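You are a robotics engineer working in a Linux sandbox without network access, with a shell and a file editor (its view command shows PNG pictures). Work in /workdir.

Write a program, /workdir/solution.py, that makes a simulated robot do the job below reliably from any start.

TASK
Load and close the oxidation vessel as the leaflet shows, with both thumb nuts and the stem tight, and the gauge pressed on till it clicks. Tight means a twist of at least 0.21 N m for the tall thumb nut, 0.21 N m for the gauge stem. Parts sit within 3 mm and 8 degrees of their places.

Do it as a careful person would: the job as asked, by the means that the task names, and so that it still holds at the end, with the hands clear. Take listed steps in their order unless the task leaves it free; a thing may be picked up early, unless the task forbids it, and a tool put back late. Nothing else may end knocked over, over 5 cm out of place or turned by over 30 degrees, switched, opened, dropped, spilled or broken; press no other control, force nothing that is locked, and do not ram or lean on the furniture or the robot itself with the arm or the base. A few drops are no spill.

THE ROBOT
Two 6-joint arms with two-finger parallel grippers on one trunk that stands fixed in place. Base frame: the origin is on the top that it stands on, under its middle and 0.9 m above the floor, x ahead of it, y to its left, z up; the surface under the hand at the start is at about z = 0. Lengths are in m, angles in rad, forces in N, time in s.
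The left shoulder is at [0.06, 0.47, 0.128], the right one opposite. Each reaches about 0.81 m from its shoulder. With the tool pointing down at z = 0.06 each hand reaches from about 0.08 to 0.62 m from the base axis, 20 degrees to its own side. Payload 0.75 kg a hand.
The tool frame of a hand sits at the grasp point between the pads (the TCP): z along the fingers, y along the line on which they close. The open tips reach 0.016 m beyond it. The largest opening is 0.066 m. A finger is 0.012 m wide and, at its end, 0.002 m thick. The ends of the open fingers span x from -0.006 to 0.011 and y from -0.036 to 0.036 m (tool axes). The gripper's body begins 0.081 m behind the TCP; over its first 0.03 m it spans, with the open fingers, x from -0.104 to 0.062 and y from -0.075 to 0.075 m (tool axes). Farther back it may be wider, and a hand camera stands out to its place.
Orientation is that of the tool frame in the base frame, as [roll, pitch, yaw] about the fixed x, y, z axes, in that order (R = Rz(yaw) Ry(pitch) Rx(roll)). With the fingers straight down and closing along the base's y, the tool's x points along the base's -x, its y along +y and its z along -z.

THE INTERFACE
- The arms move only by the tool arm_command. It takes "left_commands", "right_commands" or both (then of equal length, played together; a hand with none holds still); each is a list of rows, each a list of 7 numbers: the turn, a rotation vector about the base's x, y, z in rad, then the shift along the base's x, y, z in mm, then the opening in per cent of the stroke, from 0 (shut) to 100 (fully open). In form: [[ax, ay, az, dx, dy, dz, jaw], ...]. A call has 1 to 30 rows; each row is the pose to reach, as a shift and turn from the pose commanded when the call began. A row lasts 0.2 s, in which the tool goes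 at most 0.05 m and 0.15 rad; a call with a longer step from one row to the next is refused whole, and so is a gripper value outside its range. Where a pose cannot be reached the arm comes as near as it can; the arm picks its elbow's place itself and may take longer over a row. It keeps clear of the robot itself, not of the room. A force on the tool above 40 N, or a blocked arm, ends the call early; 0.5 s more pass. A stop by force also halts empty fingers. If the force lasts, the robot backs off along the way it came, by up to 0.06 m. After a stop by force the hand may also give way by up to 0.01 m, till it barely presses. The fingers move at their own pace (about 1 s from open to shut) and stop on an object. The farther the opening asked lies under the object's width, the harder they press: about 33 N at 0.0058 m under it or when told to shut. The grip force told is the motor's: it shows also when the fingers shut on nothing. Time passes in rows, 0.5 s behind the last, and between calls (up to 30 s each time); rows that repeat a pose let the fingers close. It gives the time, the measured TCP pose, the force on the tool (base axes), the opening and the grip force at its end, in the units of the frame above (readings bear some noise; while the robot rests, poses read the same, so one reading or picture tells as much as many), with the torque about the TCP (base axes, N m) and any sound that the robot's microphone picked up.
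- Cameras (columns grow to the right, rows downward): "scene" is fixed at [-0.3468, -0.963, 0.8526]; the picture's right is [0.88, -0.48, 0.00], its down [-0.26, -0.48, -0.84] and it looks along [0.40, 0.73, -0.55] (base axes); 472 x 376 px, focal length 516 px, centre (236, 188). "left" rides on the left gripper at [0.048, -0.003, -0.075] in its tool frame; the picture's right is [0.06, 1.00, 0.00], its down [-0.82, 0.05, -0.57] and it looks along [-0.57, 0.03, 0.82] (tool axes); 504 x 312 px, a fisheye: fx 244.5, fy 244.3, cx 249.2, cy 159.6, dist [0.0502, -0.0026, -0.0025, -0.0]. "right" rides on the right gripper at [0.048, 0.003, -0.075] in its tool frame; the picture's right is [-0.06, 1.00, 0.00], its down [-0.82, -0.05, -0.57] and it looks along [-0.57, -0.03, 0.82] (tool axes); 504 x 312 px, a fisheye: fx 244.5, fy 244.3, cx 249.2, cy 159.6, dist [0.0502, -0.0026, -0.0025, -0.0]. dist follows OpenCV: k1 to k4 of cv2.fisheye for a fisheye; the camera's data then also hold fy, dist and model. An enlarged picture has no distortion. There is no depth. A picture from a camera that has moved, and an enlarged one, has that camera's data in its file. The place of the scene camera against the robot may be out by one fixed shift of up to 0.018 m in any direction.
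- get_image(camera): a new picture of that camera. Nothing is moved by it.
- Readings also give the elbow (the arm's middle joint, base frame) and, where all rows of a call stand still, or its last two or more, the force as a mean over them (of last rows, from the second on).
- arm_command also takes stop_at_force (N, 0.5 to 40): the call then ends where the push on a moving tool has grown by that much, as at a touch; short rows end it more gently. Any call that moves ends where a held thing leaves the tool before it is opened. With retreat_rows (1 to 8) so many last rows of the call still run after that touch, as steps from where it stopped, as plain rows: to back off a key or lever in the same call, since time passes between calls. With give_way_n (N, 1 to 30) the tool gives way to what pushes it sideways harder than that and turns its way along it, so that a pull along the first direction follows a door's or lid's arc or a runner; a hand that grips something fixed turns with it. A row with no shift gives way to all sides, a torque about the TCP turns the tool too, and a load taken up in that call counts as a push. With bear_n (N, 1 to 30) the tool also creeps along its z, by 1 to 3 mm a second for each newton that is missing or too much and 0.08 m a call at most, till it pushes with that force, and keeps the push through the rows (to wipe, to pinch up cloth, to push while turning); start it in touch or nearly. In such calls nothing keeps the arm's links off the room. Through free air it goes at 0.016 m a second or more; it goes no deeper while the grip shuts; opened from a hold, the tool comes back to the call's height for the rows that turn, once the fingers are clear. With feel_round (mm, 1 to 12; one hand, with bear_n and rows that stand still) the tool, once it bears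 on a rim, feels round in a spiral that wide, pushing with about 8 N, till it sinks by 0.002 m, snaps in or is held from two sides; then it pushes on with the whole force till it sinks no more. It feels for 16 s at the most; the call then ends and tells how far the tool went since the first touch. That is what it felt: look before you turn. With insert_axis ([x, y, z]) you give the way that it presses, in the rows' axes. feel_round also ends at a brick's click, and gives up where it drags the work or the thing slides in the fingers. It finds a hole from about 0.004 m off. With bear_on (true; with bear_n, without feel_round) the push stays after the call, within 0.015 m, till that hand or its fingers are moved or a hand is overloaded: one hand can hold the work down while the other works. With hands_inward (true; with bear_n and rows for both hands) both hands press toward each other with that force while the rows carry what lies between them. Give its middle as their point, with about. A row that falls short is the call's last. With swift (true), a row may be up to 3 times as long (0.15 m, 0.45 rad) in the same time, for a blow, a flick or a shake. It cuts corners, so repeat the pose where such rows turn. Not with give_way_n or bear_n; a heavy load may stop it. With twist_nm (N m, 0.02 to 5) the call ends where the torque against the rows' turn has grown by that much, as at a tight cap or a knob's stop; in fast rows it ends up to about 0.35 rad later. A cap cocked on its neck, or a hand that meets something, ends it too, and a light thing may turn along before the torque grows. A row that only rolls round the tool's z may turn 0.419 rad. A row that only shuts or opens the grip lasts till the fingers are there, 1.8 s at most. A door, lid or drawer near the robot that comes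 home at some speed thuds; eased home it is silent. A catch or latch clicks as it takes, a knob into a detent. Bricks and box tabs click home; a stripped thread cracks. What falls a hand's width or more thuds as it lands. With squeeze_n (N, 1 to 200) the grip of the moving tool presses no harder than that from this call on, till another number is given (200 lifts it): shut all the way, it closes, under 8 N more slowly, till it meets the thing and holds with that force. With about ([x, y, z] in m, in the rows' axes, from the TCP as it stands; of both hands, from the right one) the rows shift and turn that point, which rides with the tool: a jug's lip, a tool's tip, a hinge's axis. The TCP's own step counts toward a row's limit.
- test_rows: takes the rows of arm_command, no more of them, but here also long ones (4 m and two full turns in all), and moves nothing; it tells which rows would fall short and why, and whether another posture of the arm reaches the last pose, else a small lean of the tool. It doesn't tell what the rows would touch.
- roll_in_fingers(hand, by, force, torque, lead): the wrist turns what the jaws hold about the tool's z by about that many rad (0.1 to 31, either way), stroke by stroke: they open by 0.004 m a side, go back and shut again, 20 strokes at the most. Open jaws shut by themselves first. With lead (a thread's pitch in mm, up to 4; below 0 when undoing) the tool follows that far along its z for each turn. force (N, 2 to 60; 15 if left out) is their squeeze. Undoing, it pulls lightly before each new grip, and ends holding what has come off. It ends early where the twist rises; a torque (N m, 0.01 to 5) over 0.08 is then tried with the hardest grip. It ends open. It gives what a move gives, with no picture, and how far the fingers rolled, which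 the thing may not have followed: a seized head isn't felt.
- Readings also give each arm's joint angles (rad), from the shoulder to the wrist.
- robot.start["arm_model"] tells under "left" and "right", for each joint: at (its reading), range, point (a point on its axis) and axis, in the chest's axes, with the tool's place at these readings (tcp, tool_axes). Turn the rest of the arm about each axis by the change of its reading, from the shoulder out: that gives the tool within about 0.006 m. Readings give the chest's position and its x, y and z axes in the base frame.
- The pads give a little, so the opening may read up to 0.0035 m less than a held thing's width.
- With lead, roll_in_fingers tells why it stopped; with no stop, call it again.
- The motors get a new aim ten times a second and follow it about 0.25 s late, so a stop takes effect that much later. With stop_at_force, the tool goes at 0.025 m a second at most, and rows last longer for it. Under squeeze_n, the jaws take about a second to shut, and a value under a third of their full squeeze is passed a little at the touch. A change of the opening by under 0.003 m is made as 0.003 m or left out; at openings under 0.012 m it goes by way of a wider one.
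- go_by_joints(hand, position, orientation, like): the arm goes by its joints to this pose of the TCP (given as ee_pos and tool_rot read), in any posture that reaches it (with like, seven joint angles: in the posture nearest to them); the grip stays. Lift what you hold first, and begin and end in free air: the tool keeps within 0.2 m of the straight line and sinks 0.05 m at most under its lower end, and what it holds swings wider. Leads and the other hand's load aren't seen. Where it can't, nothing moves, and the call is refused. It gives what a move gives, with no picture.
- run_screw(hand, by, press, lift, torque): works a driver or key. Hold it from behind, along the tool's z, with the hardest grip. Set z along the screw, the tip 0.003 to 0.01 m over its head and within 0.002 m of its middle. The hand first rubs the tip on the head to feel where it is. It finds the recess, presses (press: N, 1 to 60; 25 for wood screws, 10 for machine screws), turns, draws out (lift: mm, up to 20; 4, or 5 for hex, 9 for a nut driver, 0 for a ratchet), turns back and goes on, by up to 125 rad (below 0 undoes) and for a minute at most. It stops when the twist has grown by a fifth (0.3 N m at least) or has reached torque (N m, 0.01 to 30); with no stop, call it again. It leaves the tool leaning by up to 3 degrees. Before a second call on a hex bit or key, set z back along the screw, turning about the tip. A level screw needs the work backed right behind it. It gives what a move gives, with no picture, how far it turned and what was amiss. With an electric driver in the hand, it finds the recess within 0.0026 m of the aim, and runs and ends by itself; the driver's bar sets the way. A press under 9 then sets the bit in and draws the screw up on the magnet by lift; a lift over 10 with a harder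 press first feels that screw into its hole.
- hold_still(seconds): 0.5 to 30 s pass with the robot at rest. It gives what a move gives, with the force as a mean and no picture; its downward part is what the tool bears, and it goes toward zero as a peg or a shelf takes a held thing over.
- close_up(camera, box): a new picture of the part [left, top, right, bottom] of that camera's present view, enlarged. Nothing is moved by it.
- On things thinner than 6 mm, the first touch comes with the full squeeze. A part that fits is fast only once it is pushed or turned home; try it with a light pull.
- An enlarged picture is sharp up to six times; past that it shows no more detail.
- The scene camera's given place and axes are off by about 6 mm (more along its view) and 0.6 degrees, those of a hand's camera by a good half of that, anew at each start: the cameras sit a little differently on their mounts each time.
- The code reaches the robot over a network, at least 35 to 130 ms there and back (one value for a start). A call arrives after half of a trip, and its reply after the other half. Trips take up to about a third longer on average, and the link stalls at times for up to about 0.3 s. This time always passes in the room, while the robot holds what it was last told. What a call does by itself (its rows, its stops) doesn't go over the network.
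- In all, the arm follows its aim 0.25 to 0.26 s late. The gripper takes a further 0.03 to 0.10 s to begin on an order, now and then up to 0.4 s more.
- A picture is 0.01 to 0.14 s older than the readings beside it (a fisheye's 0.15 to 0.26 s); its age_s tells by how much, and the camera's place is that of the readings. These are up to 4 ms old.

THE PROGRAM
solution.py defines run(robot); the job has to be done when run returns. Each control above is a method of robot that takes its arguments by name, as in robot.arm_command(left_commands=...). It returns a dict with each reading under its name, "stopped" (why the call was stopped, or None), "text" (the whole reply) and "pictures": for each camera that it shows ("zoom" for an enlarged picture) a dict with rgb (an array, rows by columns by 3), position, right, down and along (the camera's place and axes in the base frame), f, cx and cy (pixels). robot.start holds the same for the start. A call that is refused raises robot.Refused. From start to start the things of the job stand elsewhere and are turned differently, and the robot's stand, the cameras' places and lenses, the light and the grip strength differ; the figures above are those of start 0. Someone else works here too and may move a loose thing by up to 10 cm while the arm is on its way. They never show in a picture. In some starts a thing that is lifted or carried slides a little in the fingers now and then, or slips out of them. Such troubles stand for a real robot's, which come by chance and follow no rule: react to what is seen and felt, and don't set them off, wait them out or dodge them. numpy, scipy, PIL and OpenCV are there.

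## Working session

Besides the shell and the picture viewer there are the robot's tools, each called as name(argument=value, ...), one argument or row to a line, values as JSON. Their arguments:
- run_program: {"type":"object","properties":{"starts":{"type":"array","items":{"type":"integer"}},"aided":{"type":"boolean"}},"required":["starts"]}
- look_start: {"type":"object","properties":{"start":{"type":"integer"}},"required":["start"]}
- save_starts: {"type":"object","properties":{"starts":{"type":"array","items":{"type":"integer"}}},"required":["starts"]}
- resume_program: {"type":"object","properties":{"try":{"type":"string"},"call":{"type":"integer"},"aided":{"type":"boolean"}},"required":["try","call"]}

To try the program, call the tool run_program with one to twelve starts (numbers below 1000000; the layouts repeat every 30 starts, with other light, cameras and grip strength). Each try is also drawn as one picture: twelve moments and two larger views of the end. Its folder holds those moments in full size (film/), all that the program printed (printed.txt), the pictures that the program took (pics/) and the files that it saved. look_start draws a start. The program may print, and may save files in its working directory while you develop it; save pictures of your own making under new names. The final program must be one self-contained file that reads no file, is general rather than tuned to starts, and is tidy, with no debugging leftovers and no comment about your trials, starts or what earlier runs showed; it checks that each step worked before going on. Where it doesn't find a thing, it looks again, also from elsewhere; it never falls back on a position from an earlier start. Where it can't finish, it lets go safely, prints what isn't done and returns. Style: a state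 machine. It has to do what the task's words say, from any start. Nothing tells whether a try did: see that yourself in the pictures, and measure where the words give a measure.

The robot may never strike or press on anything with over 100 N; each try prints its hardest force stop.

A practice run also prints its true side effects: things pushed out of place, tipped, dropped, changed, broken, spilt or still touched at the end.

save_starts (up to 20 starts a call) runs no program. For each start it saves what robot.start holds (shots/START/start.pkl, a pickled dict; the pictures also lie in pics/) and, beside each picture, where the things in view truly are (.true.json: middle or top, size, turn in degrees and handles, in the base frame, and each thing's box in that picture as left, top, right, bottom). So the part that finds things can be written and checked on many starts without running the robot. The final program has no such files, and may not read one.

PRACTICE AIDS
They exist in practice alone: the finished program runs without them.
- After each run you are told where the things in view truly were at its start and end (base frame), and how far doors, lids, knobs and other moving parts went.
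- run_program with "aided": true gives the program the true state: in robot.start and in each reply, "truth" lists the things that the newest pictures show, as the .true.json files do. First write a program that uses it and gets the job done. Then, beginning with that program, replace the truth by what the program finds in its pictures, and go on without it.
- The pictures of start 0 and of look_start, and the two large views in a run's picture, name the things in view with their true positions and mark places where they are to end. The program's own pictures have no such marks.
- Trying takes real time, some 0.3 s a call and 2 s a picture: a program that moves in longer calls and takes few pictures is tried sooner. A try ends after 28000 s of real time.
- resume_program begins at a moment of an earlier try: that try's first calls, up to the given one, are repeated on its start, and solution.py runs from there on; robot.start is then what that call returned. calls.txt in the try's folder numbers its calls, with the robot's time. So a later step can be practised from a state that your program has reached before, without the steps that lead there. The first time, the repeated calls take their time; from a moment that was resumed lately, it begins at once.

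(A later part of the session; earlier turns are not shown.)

```bash
cd /workdir; for s in 58 59 60 63 66 67 68 71 75 80 84 86; do echo "== $s"; grep -h -A3 "inspect ring" runs/039_start$s/log.txt | grep "inspect ring\|TRUTH check ring\|TROUBLE" | cut -c1-150; grep -h "TRUTH check ring" runs/039_start$s/log.txt | tail -1 | cut -c1-120; done; grep -h "inspect spring" runs/039_*/log.txt | awk '{print $5,$6}' | sort | paste -sd' '
```

```text
== 58
[185 368] inspect ring 0.5699 True [0.15 0.3  7.53] 2.2575
[200 397] inspect ring 0.8592 True [ 1.68  0.93 -0.31] 0.7494
[200 397] TRUTH check ring [([0.289, 0.021, 0.09], 0, 0.088, -38.0)]
[200 397] TRUTH check ring [([0.289, 0.021, 0.09], 0, 0.088, -38.0)]
== 59
[308 566] inspect ring 0.9201 True [-0.03 -1.63 -0.65] 1.0684
[308 566] TRUTH check ring [([0.34, 0.07, 0.09], 0, 0.088, -33.0)]
== 60
[204 398] inspect ring 0.7671 True [ 0.49 -0.17 14.37] 20.7957
[220 425] inspect ring 0.8511 True [ 0.83 -0.72 -0.96] 0.4558
[220 425] TRUTH check ring [([0.24, -0.03, 0.09], 0, 0.088, 93.0)]
== 63
[222 399] inspect ring 0.833 True [ 0.16  0.18 -1.27] 0.6332
[222 399] TRUTH check ring [([0.34, -0.029, 0.09], 0, 0.088, 106.0)]
== 66
[191 348] inspect ring 0.7073 True [-0.31  0.92 10.71] 14.3063
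[205 374] inspect ring 0.8576 True [-1.38  1.35 -0.77] 0.3172
[205 374] TRUTH check ring [([0.338, -0.031, 0.09], 0, 0.088, 110.0)]
== 67
[210 411] inspect ring 0.5188 True [-0.59  0.17  1.96] 11.7352
[226 443] inspect ring 0.865 True [-0.73 -1.21 -0.5 ] 0.6175
[226 443] TRUTH check ring [([0.34, 0.07, 0.09], 0, 0.088, 92.0)]
== 68
[199 369] inspect ring 0.4619 True [0.2  0.86 6.56] 17.564
[211 393] inspect ring 0.9015 True [-1.38 -0.32 -0.42] 0.6063
[211 393] TRUTH check ring [([0.34, -0.03, 0.09], 0, 0.088, 112.0)]
== 71
[248 459] inspect ring 0.4657 True [-2.65 -0.38  4.12] 6.3869
[261 485] inspect ring 0.8837 True [-0.45 -0.77 -1.06] 0.6802
[261 485] TRUTH check ring [([0.341, -0.03, 0.09], 0, 0.088, 176.0)]
== 75
[177 323] inspect ring 0.5191 True [-0.27  0.61 12.59] 17.0342
[189 345] inspect ring 0.7863 True [-0.48 -0.7  -0.08] 0.2007
[189 345] TRUTH check ring [([0.34, 0.069, 0.09], 0, 0.088, 103.0)]
== 80
[189 366] inspect ring 0.6499 True [-0.48  0.3  12.73] 14.6088
[201 392] inspect ring 0.777 True [-0.07  0.4  -0.58] 0.7519
[201 392] TRUTH check ring [([0.339, -0.03, 0.09], 0, 0.088, 113.0)]
== 84
[199 383] inspect ring 0.3657 True [-1.85 -0.28  1.55] 0.358
[215 409] inspect ring 0.3605 True [-1.12 -0.37 13.88] 4.1946
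[230 437] inspect ring 0.7256 True [ 0.51 -0.62 -1.85] 0.6135
[230 437] TRUTH check ring [([0.342, -0.03, 0.09], 0, 0.088, -172.0)]
== 86
[178 339] inspect ring 0.8486 True [-1.5  -0.06 -1.11] 0.579
[178 339] TRUTH check ring [([0.24, 0.019, 0.09], 0, 0.088, 82.0)]
0.4164 True 0.4361 True 0.4511 True 0.4555 True 0.4624 True 0.4727 True 0.4819 True 0.4857 True 0.4969 True 0.4987 True 0.5007 True 0.5038 True 0.5268 True 0.5268 True 0.5271 True 0.5275 True 0.5445 True 0.552 True 0.5747 True 0.5753 True 0.5796 True 0.5935 True 0.6002 True 0.6007 True 0.6011 True 0.6215 True 0.6231 True 0.6328 True 0.6434 True 0.6505 True 0.6707 True 0.698 True 0.7192 True
```

```bash
cd /workdir; W=170 dev/lg 039_start58 176 210 "approach"; grep -h "inspect coil" runs/039_*/log.txt | cut -c1-100
```

```text
[179 362] f110_RING q 0.71 n 355 p [279.3 17.2 112.1] d [-0. -0.1 -0.3] lean 0.4
[179 362] f111_mix q 0.52 n 649 p [280.8 19.3 0.2] d [0.3 0.3 1.7] lean 1.4
[179 362] miss [-0.48 0.22 2.82] [-0.21 -0.3 0. ]
[179 362] STATE insert ring left
[181 364] f112_RING q 0.72 n 349 p [279.1 17.1 110.7] d [0. 0. -0.1] lean 0.4
[181 364] f113_mix q 0.51 n 658 p [280.8 19.2 0.4] d [-0. -0.2 0.2] lean 1.3
[181 364] lowered [-0.18 -0.64 22.59] wanted 23.5 0.4073 [1.1, -1.4, 1.3]
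[181 364] TRUTH insert ring [([0.289, 0.02, 0.115], 1, 0.113, -35.0)]
[181 364] STATE release ring left
[184 368] STATE check ring left
[185 368] f114_mix q 0.37 n 1495 p [280.6 19.2 -1.3] d [-0.2 0.3 -1.7] lean 1.2
[185 368] f115_RING q 0.42 n 381 p [279. 18.4 89.9] d [-0. 0.2 3.5] lean 1.2
[185 368] f116_RING q 0.57 n 416 p [278.6 18.3 94. ] d [-0.4 0.1 7.5] lean 1.1
[185 368] inspect ring 0.5699 True [0.15 0.3 7.53] 2.2575
[185 368] f117_COVER q 0.67 n 616 p [278.8 18.3 99. ] d [0.1 0.3 -0.4] lean 0.6
[185 368] inspect cover 0.6729 True [0.26 0.01 -0.45] 0.5939
[185 368] f118_SPRING q 0.51 n 303 p [278. 18.5 107.4] d [-0.7 0.4 -1.1] lean 1.8
[185 368] f119_SPRING q 0.65 n 159 p [279.1 21.5 99.9] d [0.4 3.7 -8.6] lean 1.6
[185 368] inspect spring 0.6505 True [3.48 -0.32 -8.68] 1.3083
[185 368] TROUBLE check the ring is not home [([0.289, 0.02, 0.105], 16, 0.093, -35.0)]
[185 368] STATE recover ring left
[185 368] STATE plan ring left
[185 368] PLAN 0.92 left (51, 3, 0) tilt 0 [-1.1 0.83 0.98 -0.02 1.37 -0.11] None
[185 368] STATE reach ring left
[188 376] f120_mix q 0.37 n 1211 p [280.1 18.1 -3.9] d [-1.3 -1.2 -3.9] lean 0.6
[190 380] f121_mix q 0.31 n 1211 p [280.1 18.2 -3.4] d [0. 0.5 0.4] lean 0.3
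[190 380] grasp miss [1.7 0.53 33.71] 0.0295
[194 389] f122_mix q 0.30 n 1288 p [280.1 18.1 -3.5] d [0.1 -0.4 -0.1] lean 0.5
[194 389] grasp miss [0.09 -0.4 30.98] 0.0295
[196 391] f123_mix q 0.52 n 1075 p [280.2 18.8 -2.2] d [0.1 0.6 1.3] lean 0.6
[196 391] grasp depth [0.66 0.44 1.47]
[196 391] TRUTH reach ring [([0.289, 0.021, 0.09], 0, 0.088, -38.0)]
[196 391] STATE press ring left
[197 394] PRESS 5 [0.7, -1.2, 5.8] [281.77 14.36 105.33] [([0.289, 0.021, 0.09], 0, 0.088, -38.0)]
[199 397] STATE check ring left
[200 397] f124_mix q 0.51 n 1326 p [280.2 18.7 -1.8] d [-0.2 -0. 0.4] lean 0.6
[200 397] f125_RING q 0.86 n 367 p [278.6 19.7 85.7] d [-1. 1.7 -0.3] lean 0.8
[200 397] inspect ring 0.8592 True [1.68 0.93 -0.31] 0.7494
[200 397] f126_COVER q 0.71 n 751 p [279.4 17.9 99.1] d [-0. 0. 0.] lean 0.5
[200 397] inspect cover 0.7102 True [0.02 0.06 0.05] 0.2565
[200 397] TRUTH check ring [([0.289, 0.021, 0.09], 0, 0.088, -38.0)]
[200 397] STATE find spring left
[202 402] candidates [0.0, 0.0]
[204 404] candidates [0.0, 0.0, 0.0, 0.0]
[206 407] candidates [(0.45), (0.12), (0.11), (0.03)]
[206 407] located spring 0.45 [0.26 -0.02 0.01] 92.0
[206 407] TRUTH find spring [([0.289, 0.02, 0.118], 0, 0.11, 167.0)]
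[206 407] STATE examine spring left
[208 410] f127_SPRING q 0.16 n 73 p [267.8 -2.8 10.4] d [6.6 13.3 -0.1] lean 90.8
[208 410] f128_SPRING q 0.32 n 152 p [249. 12.4 12.3] d [-15.9 32.1 2.2] lean 90.3
[208 410] TRUTH examine spring [([0.289, 0.02, 0.118], 0, 0.11, 167.0)]
[208 410] STATE plan spring left
[208 410] TROUBLE plan no arm can take the spring to its place [([0.289, 0.02, 0.118], 0, 0.11, 167.0)]
[208 410] STATE recover spring left
[208 410] STATE find spring left
[210 414] candidates [0.0]
[109 230] inspect coil 0.4916 True [ 1.44 -0.39  2.14] 0.9026
[116 249] inspect coil 0.05 False [ 0.02 -0.83  0.2 ] 0.577
[188 373] inspect coil 0.4423 False [-0.61 -0.97  2.47] 0.6604
[225 424] inspect coil 0.6675 True [-0.38 -0.2   0.34] 0.2989
[123 254] inspect coil 0.5052 True [-0.39  0.44  1.37] 0.3849
[110 218] inspect coil 0.4612 True [-0.36 -2.09 -6.85] 1.5846
[149 285] inspect coil 0.7354 True [ 1.49  1.28 -0.92] 0.067
[101 192] inspect coil 0.4333 True [-1.59 -0.2   0.28] 0.3874
[130 258] inspect coil 0.4592 True [-1.4  -0.37 -2.37] 0.7618
[118 237] inspect coil 0.3916 True [ 1.78 -0.92  1.91] 0.3352
[115 222] inspect coil 0.4879 False [-1.54 -7.65 -0.38] 3.8722
[154 288] inspect coil 0.7033 True [0.63 0.34 1.68] 0.8386
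[108 208] inspect coil 0.4975 True [-0.87  0.88 -1.83] 0.5256
[103 212] inspect coil 0.4987 True [1.06 0.3  0.76] 0.9529
[107 216] inspect coil 0.4206 True [ 0.59 -1.09 -1.2 ] 1.098
[102 213] inspect coil 0.5432 True [-0.99  2.43  0.96] 0.9283
```

```bash
cd /workdir; W=170 dev/lg 039_start59 672 730 "approach|_mix" | grep -v "grasp\|STATE\|candid"; echo; W=170 dev/lg 039_start71 618 720 "approach|_mix" | grep -v "grasp\|STATE\|candid"
```

```text
[674 1223] f360_GASKET q 0.62 n 191 p [246. -144.2 15.7] d [-0.6 -1. -1.3] lean 0.3
[674 1223] f361_GASKET q 0.65 n 191 p [247.1 -144.4 15. ] d [0.5 -1.2 -2. ] lean 1.5
[677 1229] f362_GASKET q 0.58 n 364 p [247. -144.6 15.7] d [1. -0.4 0.1] lean 0.5
[677 1229] f363_GASKET q 0.58 n 364 p [246.8 -144.6 15.8] d [0.9 -0.4 0.2] lean 0.7
[679 1230] f364_GASKET q 0.62 n 418 p [246.6 -144.3 15.7] d [-0.4 0.3 -0.1] lean 0.6
[679 1230] f365_GASKET q 0.63 n 418 p [246.5 -144.3 15.7] d [-0.4 0.3 -0. ] lean 0.6
[679 1230] TRUTH reach gasket [([0.245, -0.144, 0.017], 0, 0.016, -92.0)]
[680 1232] closed 0.0231 17.7
[682 1233] f366_GASKET q 0.60 n 345 p [248.2 -148. 56.3] d [1. -0. -0.4] lean 0.4
[682 1233] f367_GASKET q 0.60 n 348 p [248.4 -148. 56.2] d [1.2 -0. -0.5] lean 0.4
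[682 1233] held 0.0231 [2.03 0.03 13.86] [-0.39 0.23 0.1 ]
[684 1240] f368_GASKET q 0.62 n 176 p [340.1 73.1 161.4] d [0.1 0.3 -0.4] lean 0.5
[684 1240] f369_GASKET q 0.64 n 175 p [340.3 73.3 161.2] d [0.3 0.5 -0.6] lean 0.7
[684 1240] miss [0.7 -5.12 -12.47] [-0.54 0. 0. ]
[686 1243] f371_GASKET q 0.78 n 154 p [341.1 67.7 142.1] d [0.1 0.1 -0.1] lean 0.3
[686 1243] miss [-0.1 0.21 6.74] [0.13 -0.24 -0. ]
[688 1247] f373_GASKET q 0.64 n 179 p [341.5 67.6 149.1] d [0. 0. 0.] lean 0.3
[688 1247] f374_GASKET q 0.64 n 179 p [341.6 67.6 149.1] d [0.1 0. -0. ] lean 0.4
[688 1247] miss [-0.53 0.31 -0.29] [-0.32 0.04 -0. ]
[690 1249] f376_GASKET q 0.28 n 126 p [342.1 67.8 138.7] d [-0.3 -0.3 -1.6] lean 0.5
[690 1249] f377_GASKET q 0.64 n 152 p [342.1 67.9 140.9] d [-0.5 -0.6 -0.1] lean 13.2
[690 1249] lowered [1.08 -0.11 7.36] wanted 3.5 13.2245 [0.5, 2.9, 4.9]
[692 1250] f379_GASKET q 0.36 n 151 p [341.6 68.4 140.4] d [-0.5 -0.9 1.5] lean 17.1
[692 1250] f380_GASKET q 0.65 n 152 p [341.8 68.9 139.5] d [-0.4 -0.5 0.1] lean 22.6
[692 1250] lowered [0.84 0.7 6.12] wanted 3.5 22.6242 [0.3, 4.1, 5.2]
[692 1250] TRUTH insert gasket [([0.34, 0.068, 0.14], 24, 0.134, -31.0)]
[696 1255] f383_GASKET q 0.25 n 211 p [341.6 68.9 136.3] d [0.8 0.9 2.4] lean 0.8
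[696 1255] f384_GASKET q 0.48 n 213 p [341.7 69.2 138.3] d [0.6 0.9 4.4] lean 22.3
[696 1255] inspect gasket 0.4837 True [1.24 -0.87 4.42] 21.6881
[696 1255] TROUBLE check the gasket is not on its seat [([0.34, 0.069, 0.139], 30, 0.132, -30.0)]
[697 1261] PLAN 0.30 left (24, 1, 1) tilt 15 [-0.98 0.9 0.95 0.06 1.57 -2.03] None
[700 1267] f385_GASKET q 0.84 n 165 p [342.7 69.6 135.1] d [1.3 -1.6 -1.4] lean 23.6
[704 1276] f386_GASKET q 0.74 n 304 p [342.1 69. 136.8] d [-0.6 -0.7 1.7] lean 26.9
[706 1277] f387_GASKET q 0.77 n 297 p [342.3 69.4 136.4] d [0.3 0.4 -0.4] lean 28.8
[708 1278] f388_GASKET q 0.82 n 247 p [342. 69.9 134.8] d [-0.3 0.4 -1.6] lean 30.5
[710 1279] f389_GASKET q 0.81 n 306 p [342.4 69.6 136.2] d [0.4 -0.3 1.4] lean 31.8
[711 1281] TRUTH reach gasket [([0.34, 0.069, 0.139], 30, 0.132, -30.0)]
[712 1282] closed 0.0227 19.2
[714 1283] f390_GASKET q 0.60 n 389 p [343.3 71.9 172.3] d [0.2 -0.1 -0.5] lean 31.7
[714 1283] f391_GASKET q 0.60 n 392 p [343.3 71.9 172.4] d [0.2 -0.1 -0.5] lean 31.2
[714 1283] held 0.0227 [-0.98 -0.19 11.93] [-5.74 -9.41 -1.71]
[716 1287] f392_GASKET q 0.74 n 243 p [343.2 69.8 155.9] d [-0. 0.1 0.2] lean 0.4
[716 1287] miss [-1.08 -0.74 -9.74] [0.37 0.11 0. ]
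[718 1291] f394_GASKET q 0.74 n 215 p [342.6 68.5 144.3] d [-0. -0. -0.] lean 0.3
[718 1291] miss [-0.72 0.32 1.74] [-0.05 -0.26 -0. ]
[720 1294] f396_GASKET q 0.73 n 223 p [342.7 69.4 147.3] d [-0. 0. 0.1] lean 0.6
[720 1294] miss [-0.46 -0.3 -1.23] [0.35 0.43 -0. ]
[722 1296] f398_GASKET q 0.79 n 189 p [342.3 68.2 139.1] d [0. -0. 0.1] lean 0.6
[722 1296] lowered [0.29 -0.92 7.81] wanted 5.4898 0.5789 [0.8, 2.2, 8.0]
[722 1296] TRUTH insert gasket [([0.341, 0.068, 0.142], 1, 0.141, -48.0)]
[726 1300] f401_GASKET q 0.82 n 152 p [342.2 69.3 130.1] d [0. 0.3 -1.4] lean 0.7
[726 1300] inspect gasket 0.8153 True [0.34 -0.04 -1.41] 0.0273
[726 1300] TRUTH check gasket [([0.341, 0.069, 0.133], 0, 0.132, -49.0)]
[727 1309] PLAN 0.45 right (18.5, 54, 4) tilt -52 [1.22 0.8 1.47 -0.93 0.99 -1.16] (array([140. , -30.14, 0. ]), (0.0))

[618 1114] closed 0.0231 17.5
[620 1116] f312_GASKET q 0.61 n 367 p [198.9 -240.4 57. ] d [0.3 0.2 -0.3] lean 1.0
[620 1116] f313_GASKET q 0.62 n 368 p [199. -240.3 56.7] d [0.4 0.3 -0.7] lean 1.9
[620 1116] held 0.0231 [2.67 0.06 11.9 ] [-0.28 -0.71 0.24]
[623 1124] f314_GASKET q 0.55 n 159 p [337.7 -30.3 154.2] d [-0.3 -0.1 -0.2] lean 0.2
[623 1124] f315_GASKET q 0.57 n 157 p [337.4 -30.4 153.5] d [-0.6 -0.2 -0.9] lean 1.4
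[623 1124] miss [2.5 -1.77 -6.99] [-0.13 0.16 0. ]
[626 1130] f317_GASKET q 0.57 n 143 p [341.1 -32.5 142.5] d [-0. -0. -0.2] lean 0.2
[626 1130] f318_GASKET q 0.62 n 143 p [341.4 -32.4 143. ] d [0.3 0.1 0.4] lean 0.1
[626 1130] miss [-0.69 0.14 3.52] [-0.16 -0.05 0. ]
[628 1134] f320_GASKET q 0.53 n 148 p [340.4 -32.6 147. ] d [-0. 0. -0.] lean 0.2
[628 1134] f321_GASKET q 0.58 n 149 p [340.6 -32.6 147.3] d [0.2 0.1 0.3] lean 0.5
[628 1134] miss [-0.02 0.61 -0. ] [-0.21 -0.1 -0. ]
[630 1136] f323_GASKET q 0.62 n 128 p [341.4 -32.4 140.7] d [0.4 -0.1 1.2] lean 1.4
[630 1136] f324_GASKET q 0.70 n 128 p [341.1 -32.4 139.9] d [0.1 -0.1 0.4] lean 4.4
[630 1136] lowered [1.26 -0.39 8.56] wanted 3.5 1.4408 [2.6, 5.3, 4.8]
[632 1138] f326_GASKET q 0.61 n 120 p [340.9 -32.1 139. ] d [0.2 -0. 1.7] lean 2.8
[632 1138] f327_GASKET q 0.85 n 130 p [340.4 -32.1 138. ] d [-0.2 -0. 0.6] lean 15.2
[632 1138] lowered [0.33 -0.1 6.02] wanted 3.5 15.2009 [2.7, 5.4, 4.7]
[632 1138] TRUTH insert gasket [([0.341, -0.03, 0.139], 32, 0.132, 95.0)]
[636 1142] f330_GASKET q 0.73 n 184 p [339.9 -32. 137. ] d [-0.3 0. 5. ] lean 2.0
[636 1142] inspect gasket 0.7316 True [0.04 0.37 4.96] 0.9055
[636 1142] TROUBLE check the gasket is not on its seat [([0.341, -0.03, 0.139], 32, 0.132, 95.0)]
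[636 1142] PLAN 0.43 right (24, 1, 1) tilt -15 [1.06 0.92 1. -0.14 1.32 0.84] None
[640 1153] f331_GASKET q 0.25 n 178 p [341.2 -31.4 136.5] d [4.5 0.3 -0.4] lean 0.0
[640 1153] f332_GASKET q 0.27 n 180 p [341. -31.5 138.1] d [4.4 0.2 1.1] lean 10.6
[642 1156] f333_GASKET q 0.17 n 338 p [340.7 -31.5 137.3] d [-0.5 -0.1 0.8] lean 0.0
[642 1156] f334_GASKET q 0.18 n 326 p [342.6 -31. 134.4] d [1.3 0.4 -2.1] lean 7.6
[642 1156] TROUBLE reach the gasket is not where it was [([0.341, -0.03, 0.139], 32, 0.132, 95.0)]
[646 1160] f336_GASKET q 0.15 n 158 p [340.8 -31.7 133.8] d [1.5 0.3 1.6] lean 0.3
[646 1160] f337_GASKET q 0.25 n 172 p [341.7 -31.5 135.5] d [2.4 0.5 3.4] lean 5.6
[646 1160] inspect gasket 0.245 True [0.41 -2.28 3.41] 5.4781
[646 1160] TROUBLE check the gasket is not to be seen [([0.341, -0.03, 0.139], 32, 0.132, 95.0)]
[683 1215] TRUTH find gasket [([0.341, -0.03, 0.139], 32, 0.132, 95.0)]
[684 1215] f339_GASKET q 0.31 n 225 p [341.2 -32. 133.2] d [1.5 0.2 1. ] lean 0.4
[684 1215] f340_GASKET q 0.41 n 225 p [340.8 -32. 135.6] d [1.2 0.1 3.4] lean 11.5
[684 1215] inspect gasket 0.409 True [0.11 -1. 3.44] 11.2377
[684 1215] TROUBLE check the gasket is not on its seat [([0.341, -0.03, 0.139], 32, 0.132, 95.0)]
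[684 1215] PLAN 0.23 right (24, 1, 1) tilt 15 [1.01 0.82 0.81 -0.02 1.53 -2.11] None
[687 1221] f341_GASKET q 0.65 n 187 p [339. -32.1 133.8] d [0.9 -0.5 -1.6] lean 10.5
[691 1230] f342_GASKET q 0.71 n 326 p [339.8 -31.9 137.2] d [0.7 0.1 3.4] lean 9.4
[693 1233] f343_GASKET q 0.73 n 319 p [339.8 -31.7 137.3] d [-0.1 0.2 0.1] lean 9.2
[695 1234] f344_GASKET q 0.77 n 354 p [339.9 -32. 137.4] d [0.3 -0.4 0.1] lean 12.6
[697 1235] f345_GASKET q 0.77 n 355 p [339.6 -31.8 137.9] d [-0.3 0.1 0.5] lean 13.7
[698 1237] TRUTH reach gasket [([0.341, -0.03, 0.139], 32, 0.132, 95.0)]
[699 1238] closed 0.0229 17.8
[701 1240] f346_GASKET q 0.59 n 373 p [339.7 -34.9 179.3] d [0.3 -0.5 0.7] lean 14.7
[701 1240] f347_GASKET q 0.59 n 346 p [339.6 -34.8 179. ] d [0.3 -0.3 0.4] lean 17.5
[701 1240] held 0.0229 [1.08 0.45 11.9 ] [6.37 -1.55 1.27]
[704 1250] f348_GASKET q 0.82 n 186 p [336.9 -29.6 155.7] d [-0.1 -0.1 0.7] lean 0.6
[704 1250] miss [2.63 -1.89 -8.29] [0.33 0.49 -0. ]
[706 1253] f350_GASKET q 0.83 n 162 p [339.8 -31.3 146.6] d [-0. -0. 0.1] lean 0.3
[706 1253] miss [0.18 -0.06 0.79] [0.16 0.31 -0. ]
[708 1254] f352_GASKET q 0.78 n 148 p [339.9 -31.5 139.9] d [0.1 0. 0. ] lean 0.4
[708 1254] lowered [0.25 -0.12 7.74] wanted 6.9427 0.3653 [0.6, 0.8, 0.6]
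[708 1254] TRUTH insert gasket [([0.341, -0.03, 0.141], 19, 0.134, -145.0)]
[712 1258] f355_GASKET q 0.84 n 136 p [340.4 -31.4 131.6] d [0.9 0. -0.9] lean 0.5
[712 1258] inspect gasket 0.8447 True [0.03 -0.86 -0.88] 0.1481
[712 1258] TRUTH check gasket [([0.341, -0.03, 0.133], 0, 0.132, -146.0)]
[712 1258] PLAN 0.50 right (27.6, 10, 4) tilt 105 [0.22 1.38 2.14 0.05 0.97 0.05] (array([433.94, -355.52, 14.6 ]), (95.0))
[715 1278] f356_STEM q 0.54 n 245 p [301.3 -404.6 11. ] d [-0.3 5.8 -1.7] lean 93.2
[715 1278] f357_STEM q 0.48 n 250 p [301.4 -404.8 11.1] d [-0.3 5.7 -1.5] lean 93.1
[717 1281] f358_STEM q 0.65 n 396 p [301.9 -404. 14.1] d [0.7 0.2 2.4] lean 94.5
[719 1282] f359_STEM q 0.63 n 399 p [301.9 -403.9 14.5] d [0.1 0.1 -0. ] lean 95.3
[719 1282] f360_STEM q 0.63 n 399 p [301.9 -403.9 14.5] d [0.1 0.1 -0. ] lean 95.3
[719 1282] TRUTH reach stem [([0.273, -0.411, 0.012], 96, -0.007, 130.0)]
[720 1284] closed 0.0271 30.0
```

```bash
cd /workdir; cat dev/ins.py; python3 dev/ins.py 039 gasket; python3 dev/ins.py 039 washer
```

```text
import sys,glob,re,numpy as np
R={}
for f in sorted(sum([glob.glob('/workdir/runs/%s_*/log.txt'%r) for r in sys.argv[1].split(',')],[])):
    L=open(f).read().split('\n'); st=re.search(r'start(\d+)',f)[1]; last=None; V=None
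    for l in L:
        m=re.search(r'TRUTH check head \[\(\[([^\]]*)\]',l)
        if m: V=np.array(eval(m[1]))
        m=re.search(r'\] miss \[([^\]]*)\]',l)
        if m: miss=-np.array(m[1].split(),float)
        m=re.search(r'lowered \[([^\]]*)\] wanted (\S+) \S+ (.*)',l)
        if m: last=(np.array(m[1].split(),float),float(m[2]),eval(m[3]))
        m=re.search(r'TRUTH insert (\w+) (.*)',l)
        if m and last and re.search(sys.argv[2],m[1]):
            T=eval(m[2]); s=''
            if V is not None and T:
                d=min((np.array(t[0])-V-[0,y,0] for t in T for y in(0,.062,-.062) if t[2]>.095),key=lambda d:np.hypot(*d[:2]),default=None); s='' if d is None else '%d,%d'%tuple((d[:2]*1000).round())
            R.setdefault(m[1],[]).append('%s:%.1f>%.1f/%.1f(%s)F%.0f'%(st,np.hypot(*miss[:2]),np.hypot(*last[0][:2]),last[0][2]-last[1],s,last[2][2]))
for k,v in R.items(): print(k,' '.join(v))
gasket 59:0.6>1.1/2.6(0,-1)F5 59:0.5>1.0/2.3(1,-1)F8 60:0.1>0.2/-0.4(0,-1)F8 63:0.1>0.8/1.8(1,-1)F1 66:0.3>0.9/-0.2(1,0)F2 67:0.3>0.5/0.8(0,0)F2 71:0.6>0.3/2.5(1,0)F5 71:0.2>0.3/0.8(1,0)F1 75:0.3>1.4/2.4(0,-1)F5 80:0.2>0.5/-0.8(0,-1)F1 84:0.4>0.2/-0.1(0,0)F1 86:0.3>0.8/0.5(0,1)F2
washer 59:0.4>0.6/0.7(-1,2)F1 59:0.2>1.0/2.4(0,0)F8 60:0.1>0.3/1.3(0,1)F2 60:0.2>0.1/0.5(0,0)F5 63:0.4>0.8/1.0(0,-1)F2 63:0.4>0.7/0.4(0,0)F4 66:0.5>0.6/0.7(0,0)F1 66:0.3>0.3/0.5(0,1)F4 67:0.3>0.2/0.3(0,0)F2 67:0.3>0.4/1.5(0,0)F4 68:0.4>0.3/1.0(-1,-1)F2 68:0.2>0.2/-0.2(0,0)F4 71:0.5>0.7/0.1(0,0)F2 71:0.4>1.0/2.7(0,0)F4 75:0.6>0.5/-0.1(-1,1)F2 75:0.4>6.3/2.3(0,0)F7 80:0.4>1.0/0.5(0,0)F2 80:0.3>0.4/0.7(0,0)F5 84:0.7>0.5/-0.5(0,1)F2 84:0.5>0.5/1.4(0,1)F4 86:0.5>0.6/0.1(0,1)F2 86:0.4>0.8/1.0(-1,1)F2
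```

```bash
cd /workdir; ls; wc -l src/*; cat /tmp/sub.py; cat dev/build.py
```

```text
cal
dev
exp
notes
pics
runs
shots
solution.py
src
start0
view
   99 src/00_head.py
  130 src/10_shape.py
  237 src/20_vision.py
  269 src/30_arm.py
  129 src/40_room.py
   99 src/45_parts.py
   23 src/50_survey.py
  106 src/55_find.py
  182 src/60_scene.py
  174 src/70_plan.py
  442 src/80_job.py
 1890 total
def sub(f,a,b,n=1):
    f='/workdir/src/'+f if '/' not in f else f
    s=open(f).read(); assert a in s,(f,a); open(f,'w').write(s.replace(a,b,n))
import sys,glob,base64,re
# usage: build.py [--final] [extra files...]  -> solution.py = src/*.py + extras
parts=[open(f).read().strip('\n') for f in sorted(glob.glob('/workdir/src/*.py'))]
if '--final' in sys.argv: parts=[re.sub(r'(?m)^ *log\(.*\n','',p+'\n').strip('\n') for p in parts]
for f in sys.argv[1:]:
    if f!='--final': parts.append('STATES=[%r]'%base64.b64encode(open(f,'rb').read()) if f.endswith('.pkl') else open(f).read().strip('\n'))
open('/workdir/solution.py','w').write('\n\n\n'.join(parts)+'\n')
compile(open('/workdir/solution.py').read(),'solution.py','exec')
```

```bash
cd /workdir; cat src/80_job.py
```

```text
# --------------------------------------------------------------------- job

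SURVEY = {"left": [(0.28, 0.14), (0.08, 0.17), (0.16, 0.38), (0.33, 0.42), (0.5, 0.38), (0.46, 0.15)],
          "right": [(0.48, -0.29), (0.3, -0.3), (0.12, -0.29), (0.08, -0.06), (0.28, -0.04), (0.46, -0.06)]}
STROKE = 2.6
TIGHT = 0.21
TWIST_DOUBT = 0.08
MOST_FAILURES = 9


class Job:
    """The state machine. Each state is a method that returns the next state; any trouble leads to recover."""

    def __init__(self, robot):
        self.refused = robot.Refused
        self.sounds, self.sweeps = [], 0
        self.arms = [Arm(robot, side, self.sounds) for side in SURVEY]
        self.scene = Scene(self.arms)
        self.arm = self.part = self.move = self.shots = self.base = self.failed = None
        self.state = self.survey

    def run(self):
        while self.state:
            try:
                self.state = self.state()
            except (Trouble, self.refused) as trouble:
                print("%s: %s" % (self.state.__name__, trouble))
                self.failed = self.state
                self.state = {self.recover: self.give_up, self.give_up: self.clear_hands,
                              self.clear_hands: self.report}.get(self.state, self.recover)

    # ---- helpers

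    def use(self, arm):
        """Makes this the working arm and takes the other one out of the way."""
        for other in self.arms:
            if other is not arm and self.arm in (None, other):
                self.scene.park(other)
        self.arm = arm

    def look_down(self, point, distances):
        self.use(min(self.arms, key=lambda arm: np.linalg.norm(arm.links.shoulder - point) - 0.12 * (arm is self.arm)))
        self.scene.look_down(self.arm, point, distances)

    def sweep(self):
        """Pictures of the whole table from above, each time from other places."""
        shots, shift = [], 0.05 * bool(self.sweeps) * turn(2.4 * self.sweeps * UP)[:, 0]
        self.sweeps += 1
        for arm in self.arms:
            self.use(arm)
            for x, y in SURVEY[arm.side]:
                self.scene.look_down(arm, shift + [x, y, 0], (0.42, 0.48, 0.55))
                shots.append((arm, arm.snap(WIDE)))
        return shots

    def holding(self):
        width = self.move.hold.width
        return max(0.6 * width - MM, width - 5.5 * MM) < self.arm.opening < width + 5 * MM

    @property
    def clicked(self):
        """Whether the gauge has been heard to snap on, and not to come off since."""
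        heard = " ".join(self.sounds)
        return max(heard.rfind("snap"), heard.rfind("click")) > heard.rfind("pop")

    @property
    def held(self):
        return self.arm.pose @ self.part.in_hand

    @property
    def load(self):
        return self.part.in_hand.at(self.part.shape.skin())

    def look_at_held(self):
        if not self.holding():
            raise Trouble("the %s is not in the hand" % self.part.name)
        self.scene.sight_held(self.arm, self.part, self.arm.look(self.arm.pose.at(self.load)))

    def miss(self, height, doubt):
        """Looks how far the held part is from a place so high over its seat."""
        if not self.holding():
            raise Trouble("the %s is not in the hand" % self.part.name)
        self.base = self.scene.sight_both(self.arm, self.part, doubt)
        return self.part.seat(self.base, height).p - self.held.p

    def let_go(self, pose):
        """Opens the fingers and draws them clear of the part, which stays at that pose."""
        arm, part = self.arm, self.part
        tool = arm.pose
        tall = max((tool.at(TIP) - (tool @ self.move.hold.inverse()).at(part.shape.skin())) @ tool.axis)
        arm.open_to(self.move.hold.loose, squeeze_n=200)
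        part.in_hand, part.pose, part.last_seen = None, pose, pose
        arm.back_off(max(tall, 0) + 0.025)
        arm.open_to(0.066)

    def stroke(self, angle, squeeze, step, **options):
        """Turns the part on its thread by up to that angle. At the wrist's end the fingers go back for a new grip."""
        arm, part = self.arm, self.part
        if arm.q[5] > STROKE - 0.1:
            arm.open_to(self.move.hold.width + 0.009)
            arm.spin(-STROKE - arm.q[5])
            arm.push(-STROKE / np.pi * part.kind.thread / part.kind.turns * UP, rest=0)
            arm.open_to(0, squeeze_n=squeeze)
        part.turns_left -= arm.spin(min(angle, STROKE - arm.q[5], 29 * step), step, **options) / (2 * np.pi)
        log("stroke", part.turns_left, arm.twist, arm.pose.p * 1000, arm.opening, arm.reply[arm.side + "_wrist_force"], [t[3] for t in tz(part.name)])
        if not self.holding():
            raise Trouble("the fingers have lost the %s" % part.name)

    # ---- getting to know the table

    def survey(self):
        self.scene = Scene(self.arms)
        self.shots = self.sweep()
        for arm in self.arms:
            arm.errors = np.zeros(9)
            arm.find_camera([shot for its, shot in self.shots if its is arm])
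        self.scene.find_vessel(self.shots)
        return self.calibrate

    def calibrate(self):
        """Each arm looks at the vessel in postures that differ as much as they can."""
        scene = self.scene
        for arm in self.arms[::-1]:
            self.use(arm)
            point = scene.vessel.pose.p * [1, 1, 0] + 0.06 * UP
            poses = [pose for distance in (0.33, 0.39, 0.46) for pose, slant in scene.outlooks(arm, point, distance)
                     if slant < 0.75]
            angles = np.array([arm.joints(pose) for pose in poses]) * [2, 2, 2, 2, 2, 1]
            chosen, seen = [np.linalg.norm(angles - angles.mean(0), axis=1).argmin()], 0
            while len(chosen) < 9:
                chosen.append(np.linalg.norm(angles[:, None] - angles[chosen], axis=2).min(1).argmax())
            for k in chosen[:1] + sorted(chosen[1:6], key=lambda k: angles[k, 5]) + chosen[6:]:
                if seen < 6:
                    scene.go(arm, poses[k])
                    box = arm.box_round(scene.vessel.skin, 0.03 if seen else 0.055)
                    seen += scene.sight_vessel(arm, arm.snap(box), 1)
            if seen < 3:
                raise Trouble("the %s camera does not find the vessel" % arm.side)
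        return self.take_stock

    def take_stock(self):
        scene = self.scene
        scene.leaflet = find_leaflet([arm.view(shot) for arm, shot in self.shots], scene.vessel.pose)
        scene.locate(scene.parts, self.shots)
        self.shots, scene.seen = None, scene.vessel.pose
        return self.choose

    # ---- one part after the other

    def choose(self):
        """Picks the next step of the leaflet. Both nuts are run down first, and then tightened by turns."""
        waiting = [part for part in self.scene.parts if not part.seated][:1]
        loose = [part for part in self.scene.parts[::-1] if part.seated and part.passes_left]
        if loose and not any(part.name == "nut" for part in waiting):
            self.part = max(loose, key=lambda part: part.passes_left)
        elif waiting:
            self.part = waiting[0]
        else:
            return self.clear_hands
        if len(self.part.failures) + self.part.rests / 2 > MOST_FAILURES:
            return self.give_up
        return self.plan if self.part.pose else self.find

    def find(self):
        """Looks for a part that is not where it was: near its last place, all over the table, and on its seat."""
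        scene, part, shots = self.scene, self.part, []
        for shift in ((0, 0), (0.1, 0.05), (-0.1, -0.05), (0.05, -0.12), (-0.05, 0.12)) if part.last_seen else ():
            point = np.r_[part.last_seen.p[:2] + shift, 0]
            self.look_down(point, (0.36, 0.42, 0.5))
            shots.append((self.arm, self.arm.snap(WIDE)))
            scene.locate([part], shots, fallen=True, surer=0.13)
            if part.pose:
                return self.examine
        scene.locate([part], shots + self.sweep(), fallen=bool(shots or part.failures))
        if part.pose:
            return self.examine
        self.look_down(part.seat().p, (0.2, 0.25, 0.3))
        scene.seen = scene.vessel.pose
        return self.check

    def examine(self):
        """Takes a closer look at how a part lies."""
        self.look_down(self.part.middle, (0.19, 0.23, 0.28, 0.34, 0.42))
        self.scene.sight(self.arm, self.part, 0.01)
        return self.plan

    def plan(self):
        part = self.part
        move = Planner(self.scene, part, self.arm).next_move()
        if move.score <= 0:
            part.pose = part.pose if part.seated else None
            raise Trouble("no arm can take the %s to its place" % part.name)
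        self.move, self.scene.seen = move, self.scene.vessel.pose
        self.use(move.arm)
        return self.reach

    def reach(self):
        """Brings the open fingers round the part, looking again at each stage."""
        arm, part, hold, scene = self.arm, self.part, self.move.hold, self.scene
        planned = part.pose
        tool = planned @ hold
        near = 0.006 + max((tool.at(TIP) - part.skin) @ tool.axis) + part.kind.drop * part.seated

        def goal(doubt):
            seen = scene.sight(arm, part, doubt)
            if part.name == "head" or seen.lean > 0.5:
                return seen @ hold
            rise = part.kind.wall * tool.R[:, 1] @ seen.axis
            return Pose(seen.at(hold.centre) - tool.R @ hold.local(hold.centre), tool.R).up(rise)

        arm.open_to(hold.opening)
        scene.go(arm, arm.nearest(tool.moved(-(near + 0.035) * tool.axis)), exact=True)
        place = goal(0.01)
        if (np.linalg.norm(place.p - tool.p) > 0.025 or np.linalg.norm(place.R - tool.R) > 0.5
                or part.on_rib(planned) != part.on_rib(part.pose)):
            return self.plan
        for _ in range(3):
            arm.approach(place.moved(-near * place.axis), 1.1 * MM, 3)
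            place = goal(2.5 * MM)
            miss = arm.pose.local(place.p)
            log("grasp miss", miss * 1000, near)
            if np.hypot(*miss[:2]) < 1.6 * MM:
                break
        arm.aim = arm.q
        flat = len(part.kind.ribs) and not part.seated and not part.on_rib(part.pose)
        for _ in range(3):
            if np.hypot(*miss[:2]) > 5 * MM:
                break
            arm.move(arm.pose.moved((miss[2] - 0.5 * MM) * arm.pose.axis), 0.05, rest=1)
            before, miss = miss, arm.pose.local(goal(1.5 * MM).p)
            log("grasp depth", miss * 1000)
            if -2 * MM < miss[2] < (3 if flat else 1.5) * MM or miss[2] > max(0.75 * before[2], 5 * MM):
                break
        if np.linalg.norm(miss) > 5 * MM:
            raise Trouble("the fingers do not get round the %s" % part.name)
        if flat:
            arm.push(-0.003 * UP)
        return self.lift if not part.seated else self.tighten if part.kind.thread else self.press

    def lift(self):
        arm, part, hold = self.arm, self.part, self.move.hold
        arm.open_to(0, squeeze_n=part.kind.squeeze)
        log("closed", arm.opening, arm.reply[arm.side + "_grip_force"])
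        if len(part.kind.ribs) and arm.opening > hold.width + 2.5 * MM:
            arm.open_to(hold.opening)
            arm.back_off(2 * MM, UP)
            arm.open_to(0)
        if not self.holding():
            raise Trouble("the fingers have missed the %s" % part.name)
        part.in_hand = arm.pose.inverse() @ part.pose
        part.in_hand.p[1] += part.kind.wall - part.in_hand.at(hold.centre)[1]
        part.pose = None
        arm.back_off(0.04, UP)
        self.look_at_held()
        part.turns_left = part.kind.turns
        log("held", arm.opening, part.in_hand.at(hold.centre) * 1000, np.degrees(turn_vector(part.in_hand.R @ hold.R)))
        return self.set_down if self.move.rest else self.carry

    def set_down(self):
        """Stands or lays the part on the table, so that it can be taken anew in a better hold."""
        arm, part, rest = self.arm, self.part, self.move.rest
        self.scene.go(arm, rest.up(0.025) @ part.in_hand.inverse(), self.load, speed=0.15, exact=True)
        for _ in range(2):
            self.look_at_held()
            level = swing(self.held.axis, rest.axis)
            log("setting", self.held.p, np.degrees(np.linalg.norm(turn_vector(level))))
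            if np.linalg.norm(turn_vector(level)) < (0.1 if rest.lean > 0.5 else 0.02):
                break
            arm.approach(Pose(rest.p + 0.014 * UP, level @ self.held.R) @ part.in_hand.inverse(), 4 * MM)
        arm.push((rest.at(part.shape.skin())[:, 2].min() - arm.pose.at(self.load)[:, 2].min() - 0.007) * UP)
        log("set", self.held.p, np.degrees(self.held.lean))
        part.rests += 1
        self.let_go(Pose([*self.held.p[:2], rest.p[2]], rest.R))
        return self.choose

    def carry(self):
        arm, part = self.arm, self.part
        seat = Planner(self.scene, part, arm).placing(arm, self.move.hold, part.in_hand).rest
        if seat is None:
            raise Trouble("the %s cannot be seated as it is held" % part.name)
        over = arm.nearest(seat.up(part.kind.hover) @ part.in_hand.inverse())
        self.scene.go(arm, over, self.load, speed=0.15, exact=True)
        self.scene.seen = self.scene.vessel.pose
        return self.align

    def align(self):
        """Brings the part right over its entry, by what the camera sees of both."""
        arm, part = self.arm, self.part
        height = part.kind.entry - part.kind.seat + 0.005
        for k in range(6):
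            miss, held = self.miss(height, 1.5 * MM if k else 4.5 * MM), self.held
            seat = part.seat(self.base, height)
            R = swing(held.axis, UP) @ held.R
            if part.name == "head":
                R = turn(UP * wrap(seat.yaw - Pose(R=R).yaw, np.pi)) @ R
            askew = turn_vector(R @ held.R.T) * [1, 1, 2.5]
            log("miss", miss * 1000, np.degrees(askew))
            if k == 5 or k and (np.linalg.norm(miss * [1, 1, 0.1]) < (0.5 + 0.1 * k) * MM
                                and np.linalg.norm(askew) < 0.02 + 0.005 * k):
                return self.insert
            arm.approach(Pose(seat.p, R) @ part.in_hand.inverse(), 0.55 * MM if k else 0.9 * MM, 4, part.in_hand.p)

    def insert(self):
        """Lowers the part, first just into its entry and then all the way."""
        arm, part, kind = self.arm, self.part, self.part.kind
        deeper = max(self.move.hold.at(TIP)[2] - part.in_hand.local(TIP)[2], 0)
        entry, lowest = kind.entry - kind.seat, kind.drop + kind.thread + deeper * bool(kind.drop)
        above = self.held.p[2] - part.seat(self.base).p[2]
        arm.aim = arm.q
        for height in [entry - 0.009, lowest] if entry > lowest + 0.016 else [lowest]:
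            for _ in range(2):
                arm.push(-(above - height + (0.004 if height == kind.thread else 0)) * UP)
                before, above = above, -self.miss(0, 2 * MM)[2]
                log("lowered", (self.held.p - part.seat(self.base).p) * 1000, "wanted", height * 1000, np.degrees(self.held.lean), arm.reply[arm.side + "_wrist_force"])
                if above < height + 0.003 or above > before - 0.004:
                    break
            if above > height + 0.0045:
                raise Trouble("the %s does not go in" % part.name)
        return self.screw if kind.thread else self.release

    def screw(self):
        """Runs a nut or the stem down its thread with a light grip, till it is nearly home."""
        part = self.part
        part.in_hand, part.pose, part.seated = None, part.seat(), True
        while part.turns_left > 0.15:
            self.stroke(2 * np.pi * (part.turns_left - 0.1), 12, 0.4, twist_nm=0.15)
            if self.arm.reply["stopped"]:
                break
        return self.release

    def tighten(self):
        """Turns on in small steps with the hardest grip, till three of the last few have met a high twist.

        One is enough where the fingers begin to roll off the part.
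        """
        arm, part, highs = self.arm, self.part, []
        arm.open_to(0, squeeze_n=200)
        grip = arm.opening
        while sum(highs[-7:]) < (3 if arm.opening > grip - 1.5 * MM else 1):
            if part.turns_left < -1.5:
                part.seated, part.pose = False, part.seat(height=part.kind.thread)
                raise Trouble("the %s does not come tight" % part.name)
            self.stroke(max(0.15, 2 * np.pi * (part.turns_left - 0.15)), 200, 0.08)
            highs.append(arm.twist > TIGHT + TWIST_DOUBT)
        part.turns_left *= part.turns_left > 0.8
        part.passes_left -= 1
        return self.release

    def press(self):
        """Presses with the finger tips: the seal ring down onto the rim, the gauge till it clicks."""
        arm, part = self.arm, self.part
        for force in part.kind.forces:
            if not (part.name == "gauge" and self.clicked):
                arm.bear(force, 12)
                log("PRESS", force, arm.reply[arm.side + "_wrist_force"], arm.pose.p * 1000, tz(part.name))
        arm.back_off(0.04, UP)
        arm.open_to(0.066)
        part.passes_left = 0
        return self.check

    def release(self):
        self.let_go(self.part.seat())
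        return self.check

    def check(self):
        """Looks whether the part is on its seat, and whether it is home there."""
        scene, part = self.scene, self.part
        view = scene.inspect(self.arm, part, 3 * MM)
        found = scene.off_seat(view, part)
        part.seated, part.pose = False, found and part.seat() @ found.pose
        if not found:
            raise Trouble("the %s is not to be seen" % part.name)
        aside, above, lean = np.linalg.norm(found.pose.p[:2]), found.pose.p[2], found.pose.lean
        part.seated = home = aside < 4 * MM and above < 4.5 * MM + part.kind.thread and lean < 0.13
        if part.name == "ring":
            home &= found.quality > 0.65 - 0.07 * len(part.failures)
            part.seated = aside < 8 * MM and above < 0.025
            for other in (other for other in scene.parts if other.name in ("cover", "spring")):
                if other.seated and not scene.off_seat(view, other):
                    other.seated, other.pose = False, None
        elif part.name == "head":
            part.seated &= abs(found.pose.yaw) < 0.15
        elif part.name == "gauge":
            home &= self.clicked
        elif part.kind.thread:
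            part.seated &= part.turns_left < part.kind.turns
            home &= not part.passes_left and (not part.turns_left or above < 2 * MM)
        if not part.seated:
            raise Trouble("the %s is not on its seat" % part.name)
        high_side = np.arctan2(-part.pose.axis[0], part.pose.axis[1])
        part.pose = upright(part.seat().p, high_side) if part.name == "ring" else part.seat()
        if not home and not part.passes_left:
            part.passes_left = 1
            raise Trouble("the %s is not home" % part.name)
        part.passes_left *= not home
        return self.choose

    # ---- endings

    def recover(self):
        """Gets the hand out of trouble. A part that keeps failing as it is held is put back and taken anew."""
        arm, part = self.arm, self.part
        if part is None:
            return self.survey if self.sweeps < 3 else self.give_up
        part.failures.append((arm, arm.aimed))
        if len(part.failures) > MOST_FAILURES + 3:
            return self.give_up
        if part.in_hand and self.holding():
            arm.back_off(0.03, UP)
            if len(part.failures) % 3 == 0 or len(part.failures) > MOST_FAILURES:
                self.move = self.move._replace(rest=part.last_seen)
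            return self.set_down if self.move.rest else self.carry
        if part.in_hand:
            part.last_seen, part.in_hand = self.held, None
        if self.failed in (self.find, self.examine, self.plan, self.check):
            return self.choose
        arm.open_to(self.move.hold.loose, squeeze_n=200)
        if arm.pose.p[2] < 0.25:
            arm.back_off(0.05)
        arm.open_to(0.066)
        over_seat = np.linalg.norm((arm.pose.at(TIP) - part.seat().p)[:2]) < 0.04
        return self.check if over_seat and (part.seated or not part.pose) else self.choose

    def give_up(self):
        """Lowers what the hand still holds till it rests, and lets go."""
        if self.part and self.part.in_hand and self.holding():
            self.arm.push(-self.arm.pose.at(self.load)[:, 2].min() * UP, stop_at_force=10)
            self.let_go(self.held)
        return self.clear_hands

    def clear_hands(self):
        for arm in self.arms:
            self.scene.park(arm)
        return self.report

    def report(self):
        undone = [part.name for part in self.scene.parts if not part.seated or part.passes_left]
        print("Not done: " + ", ".join(undone) if undone else "The vessel is loaded and closed.")


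def run(robot):
    Job(robot).run()
```

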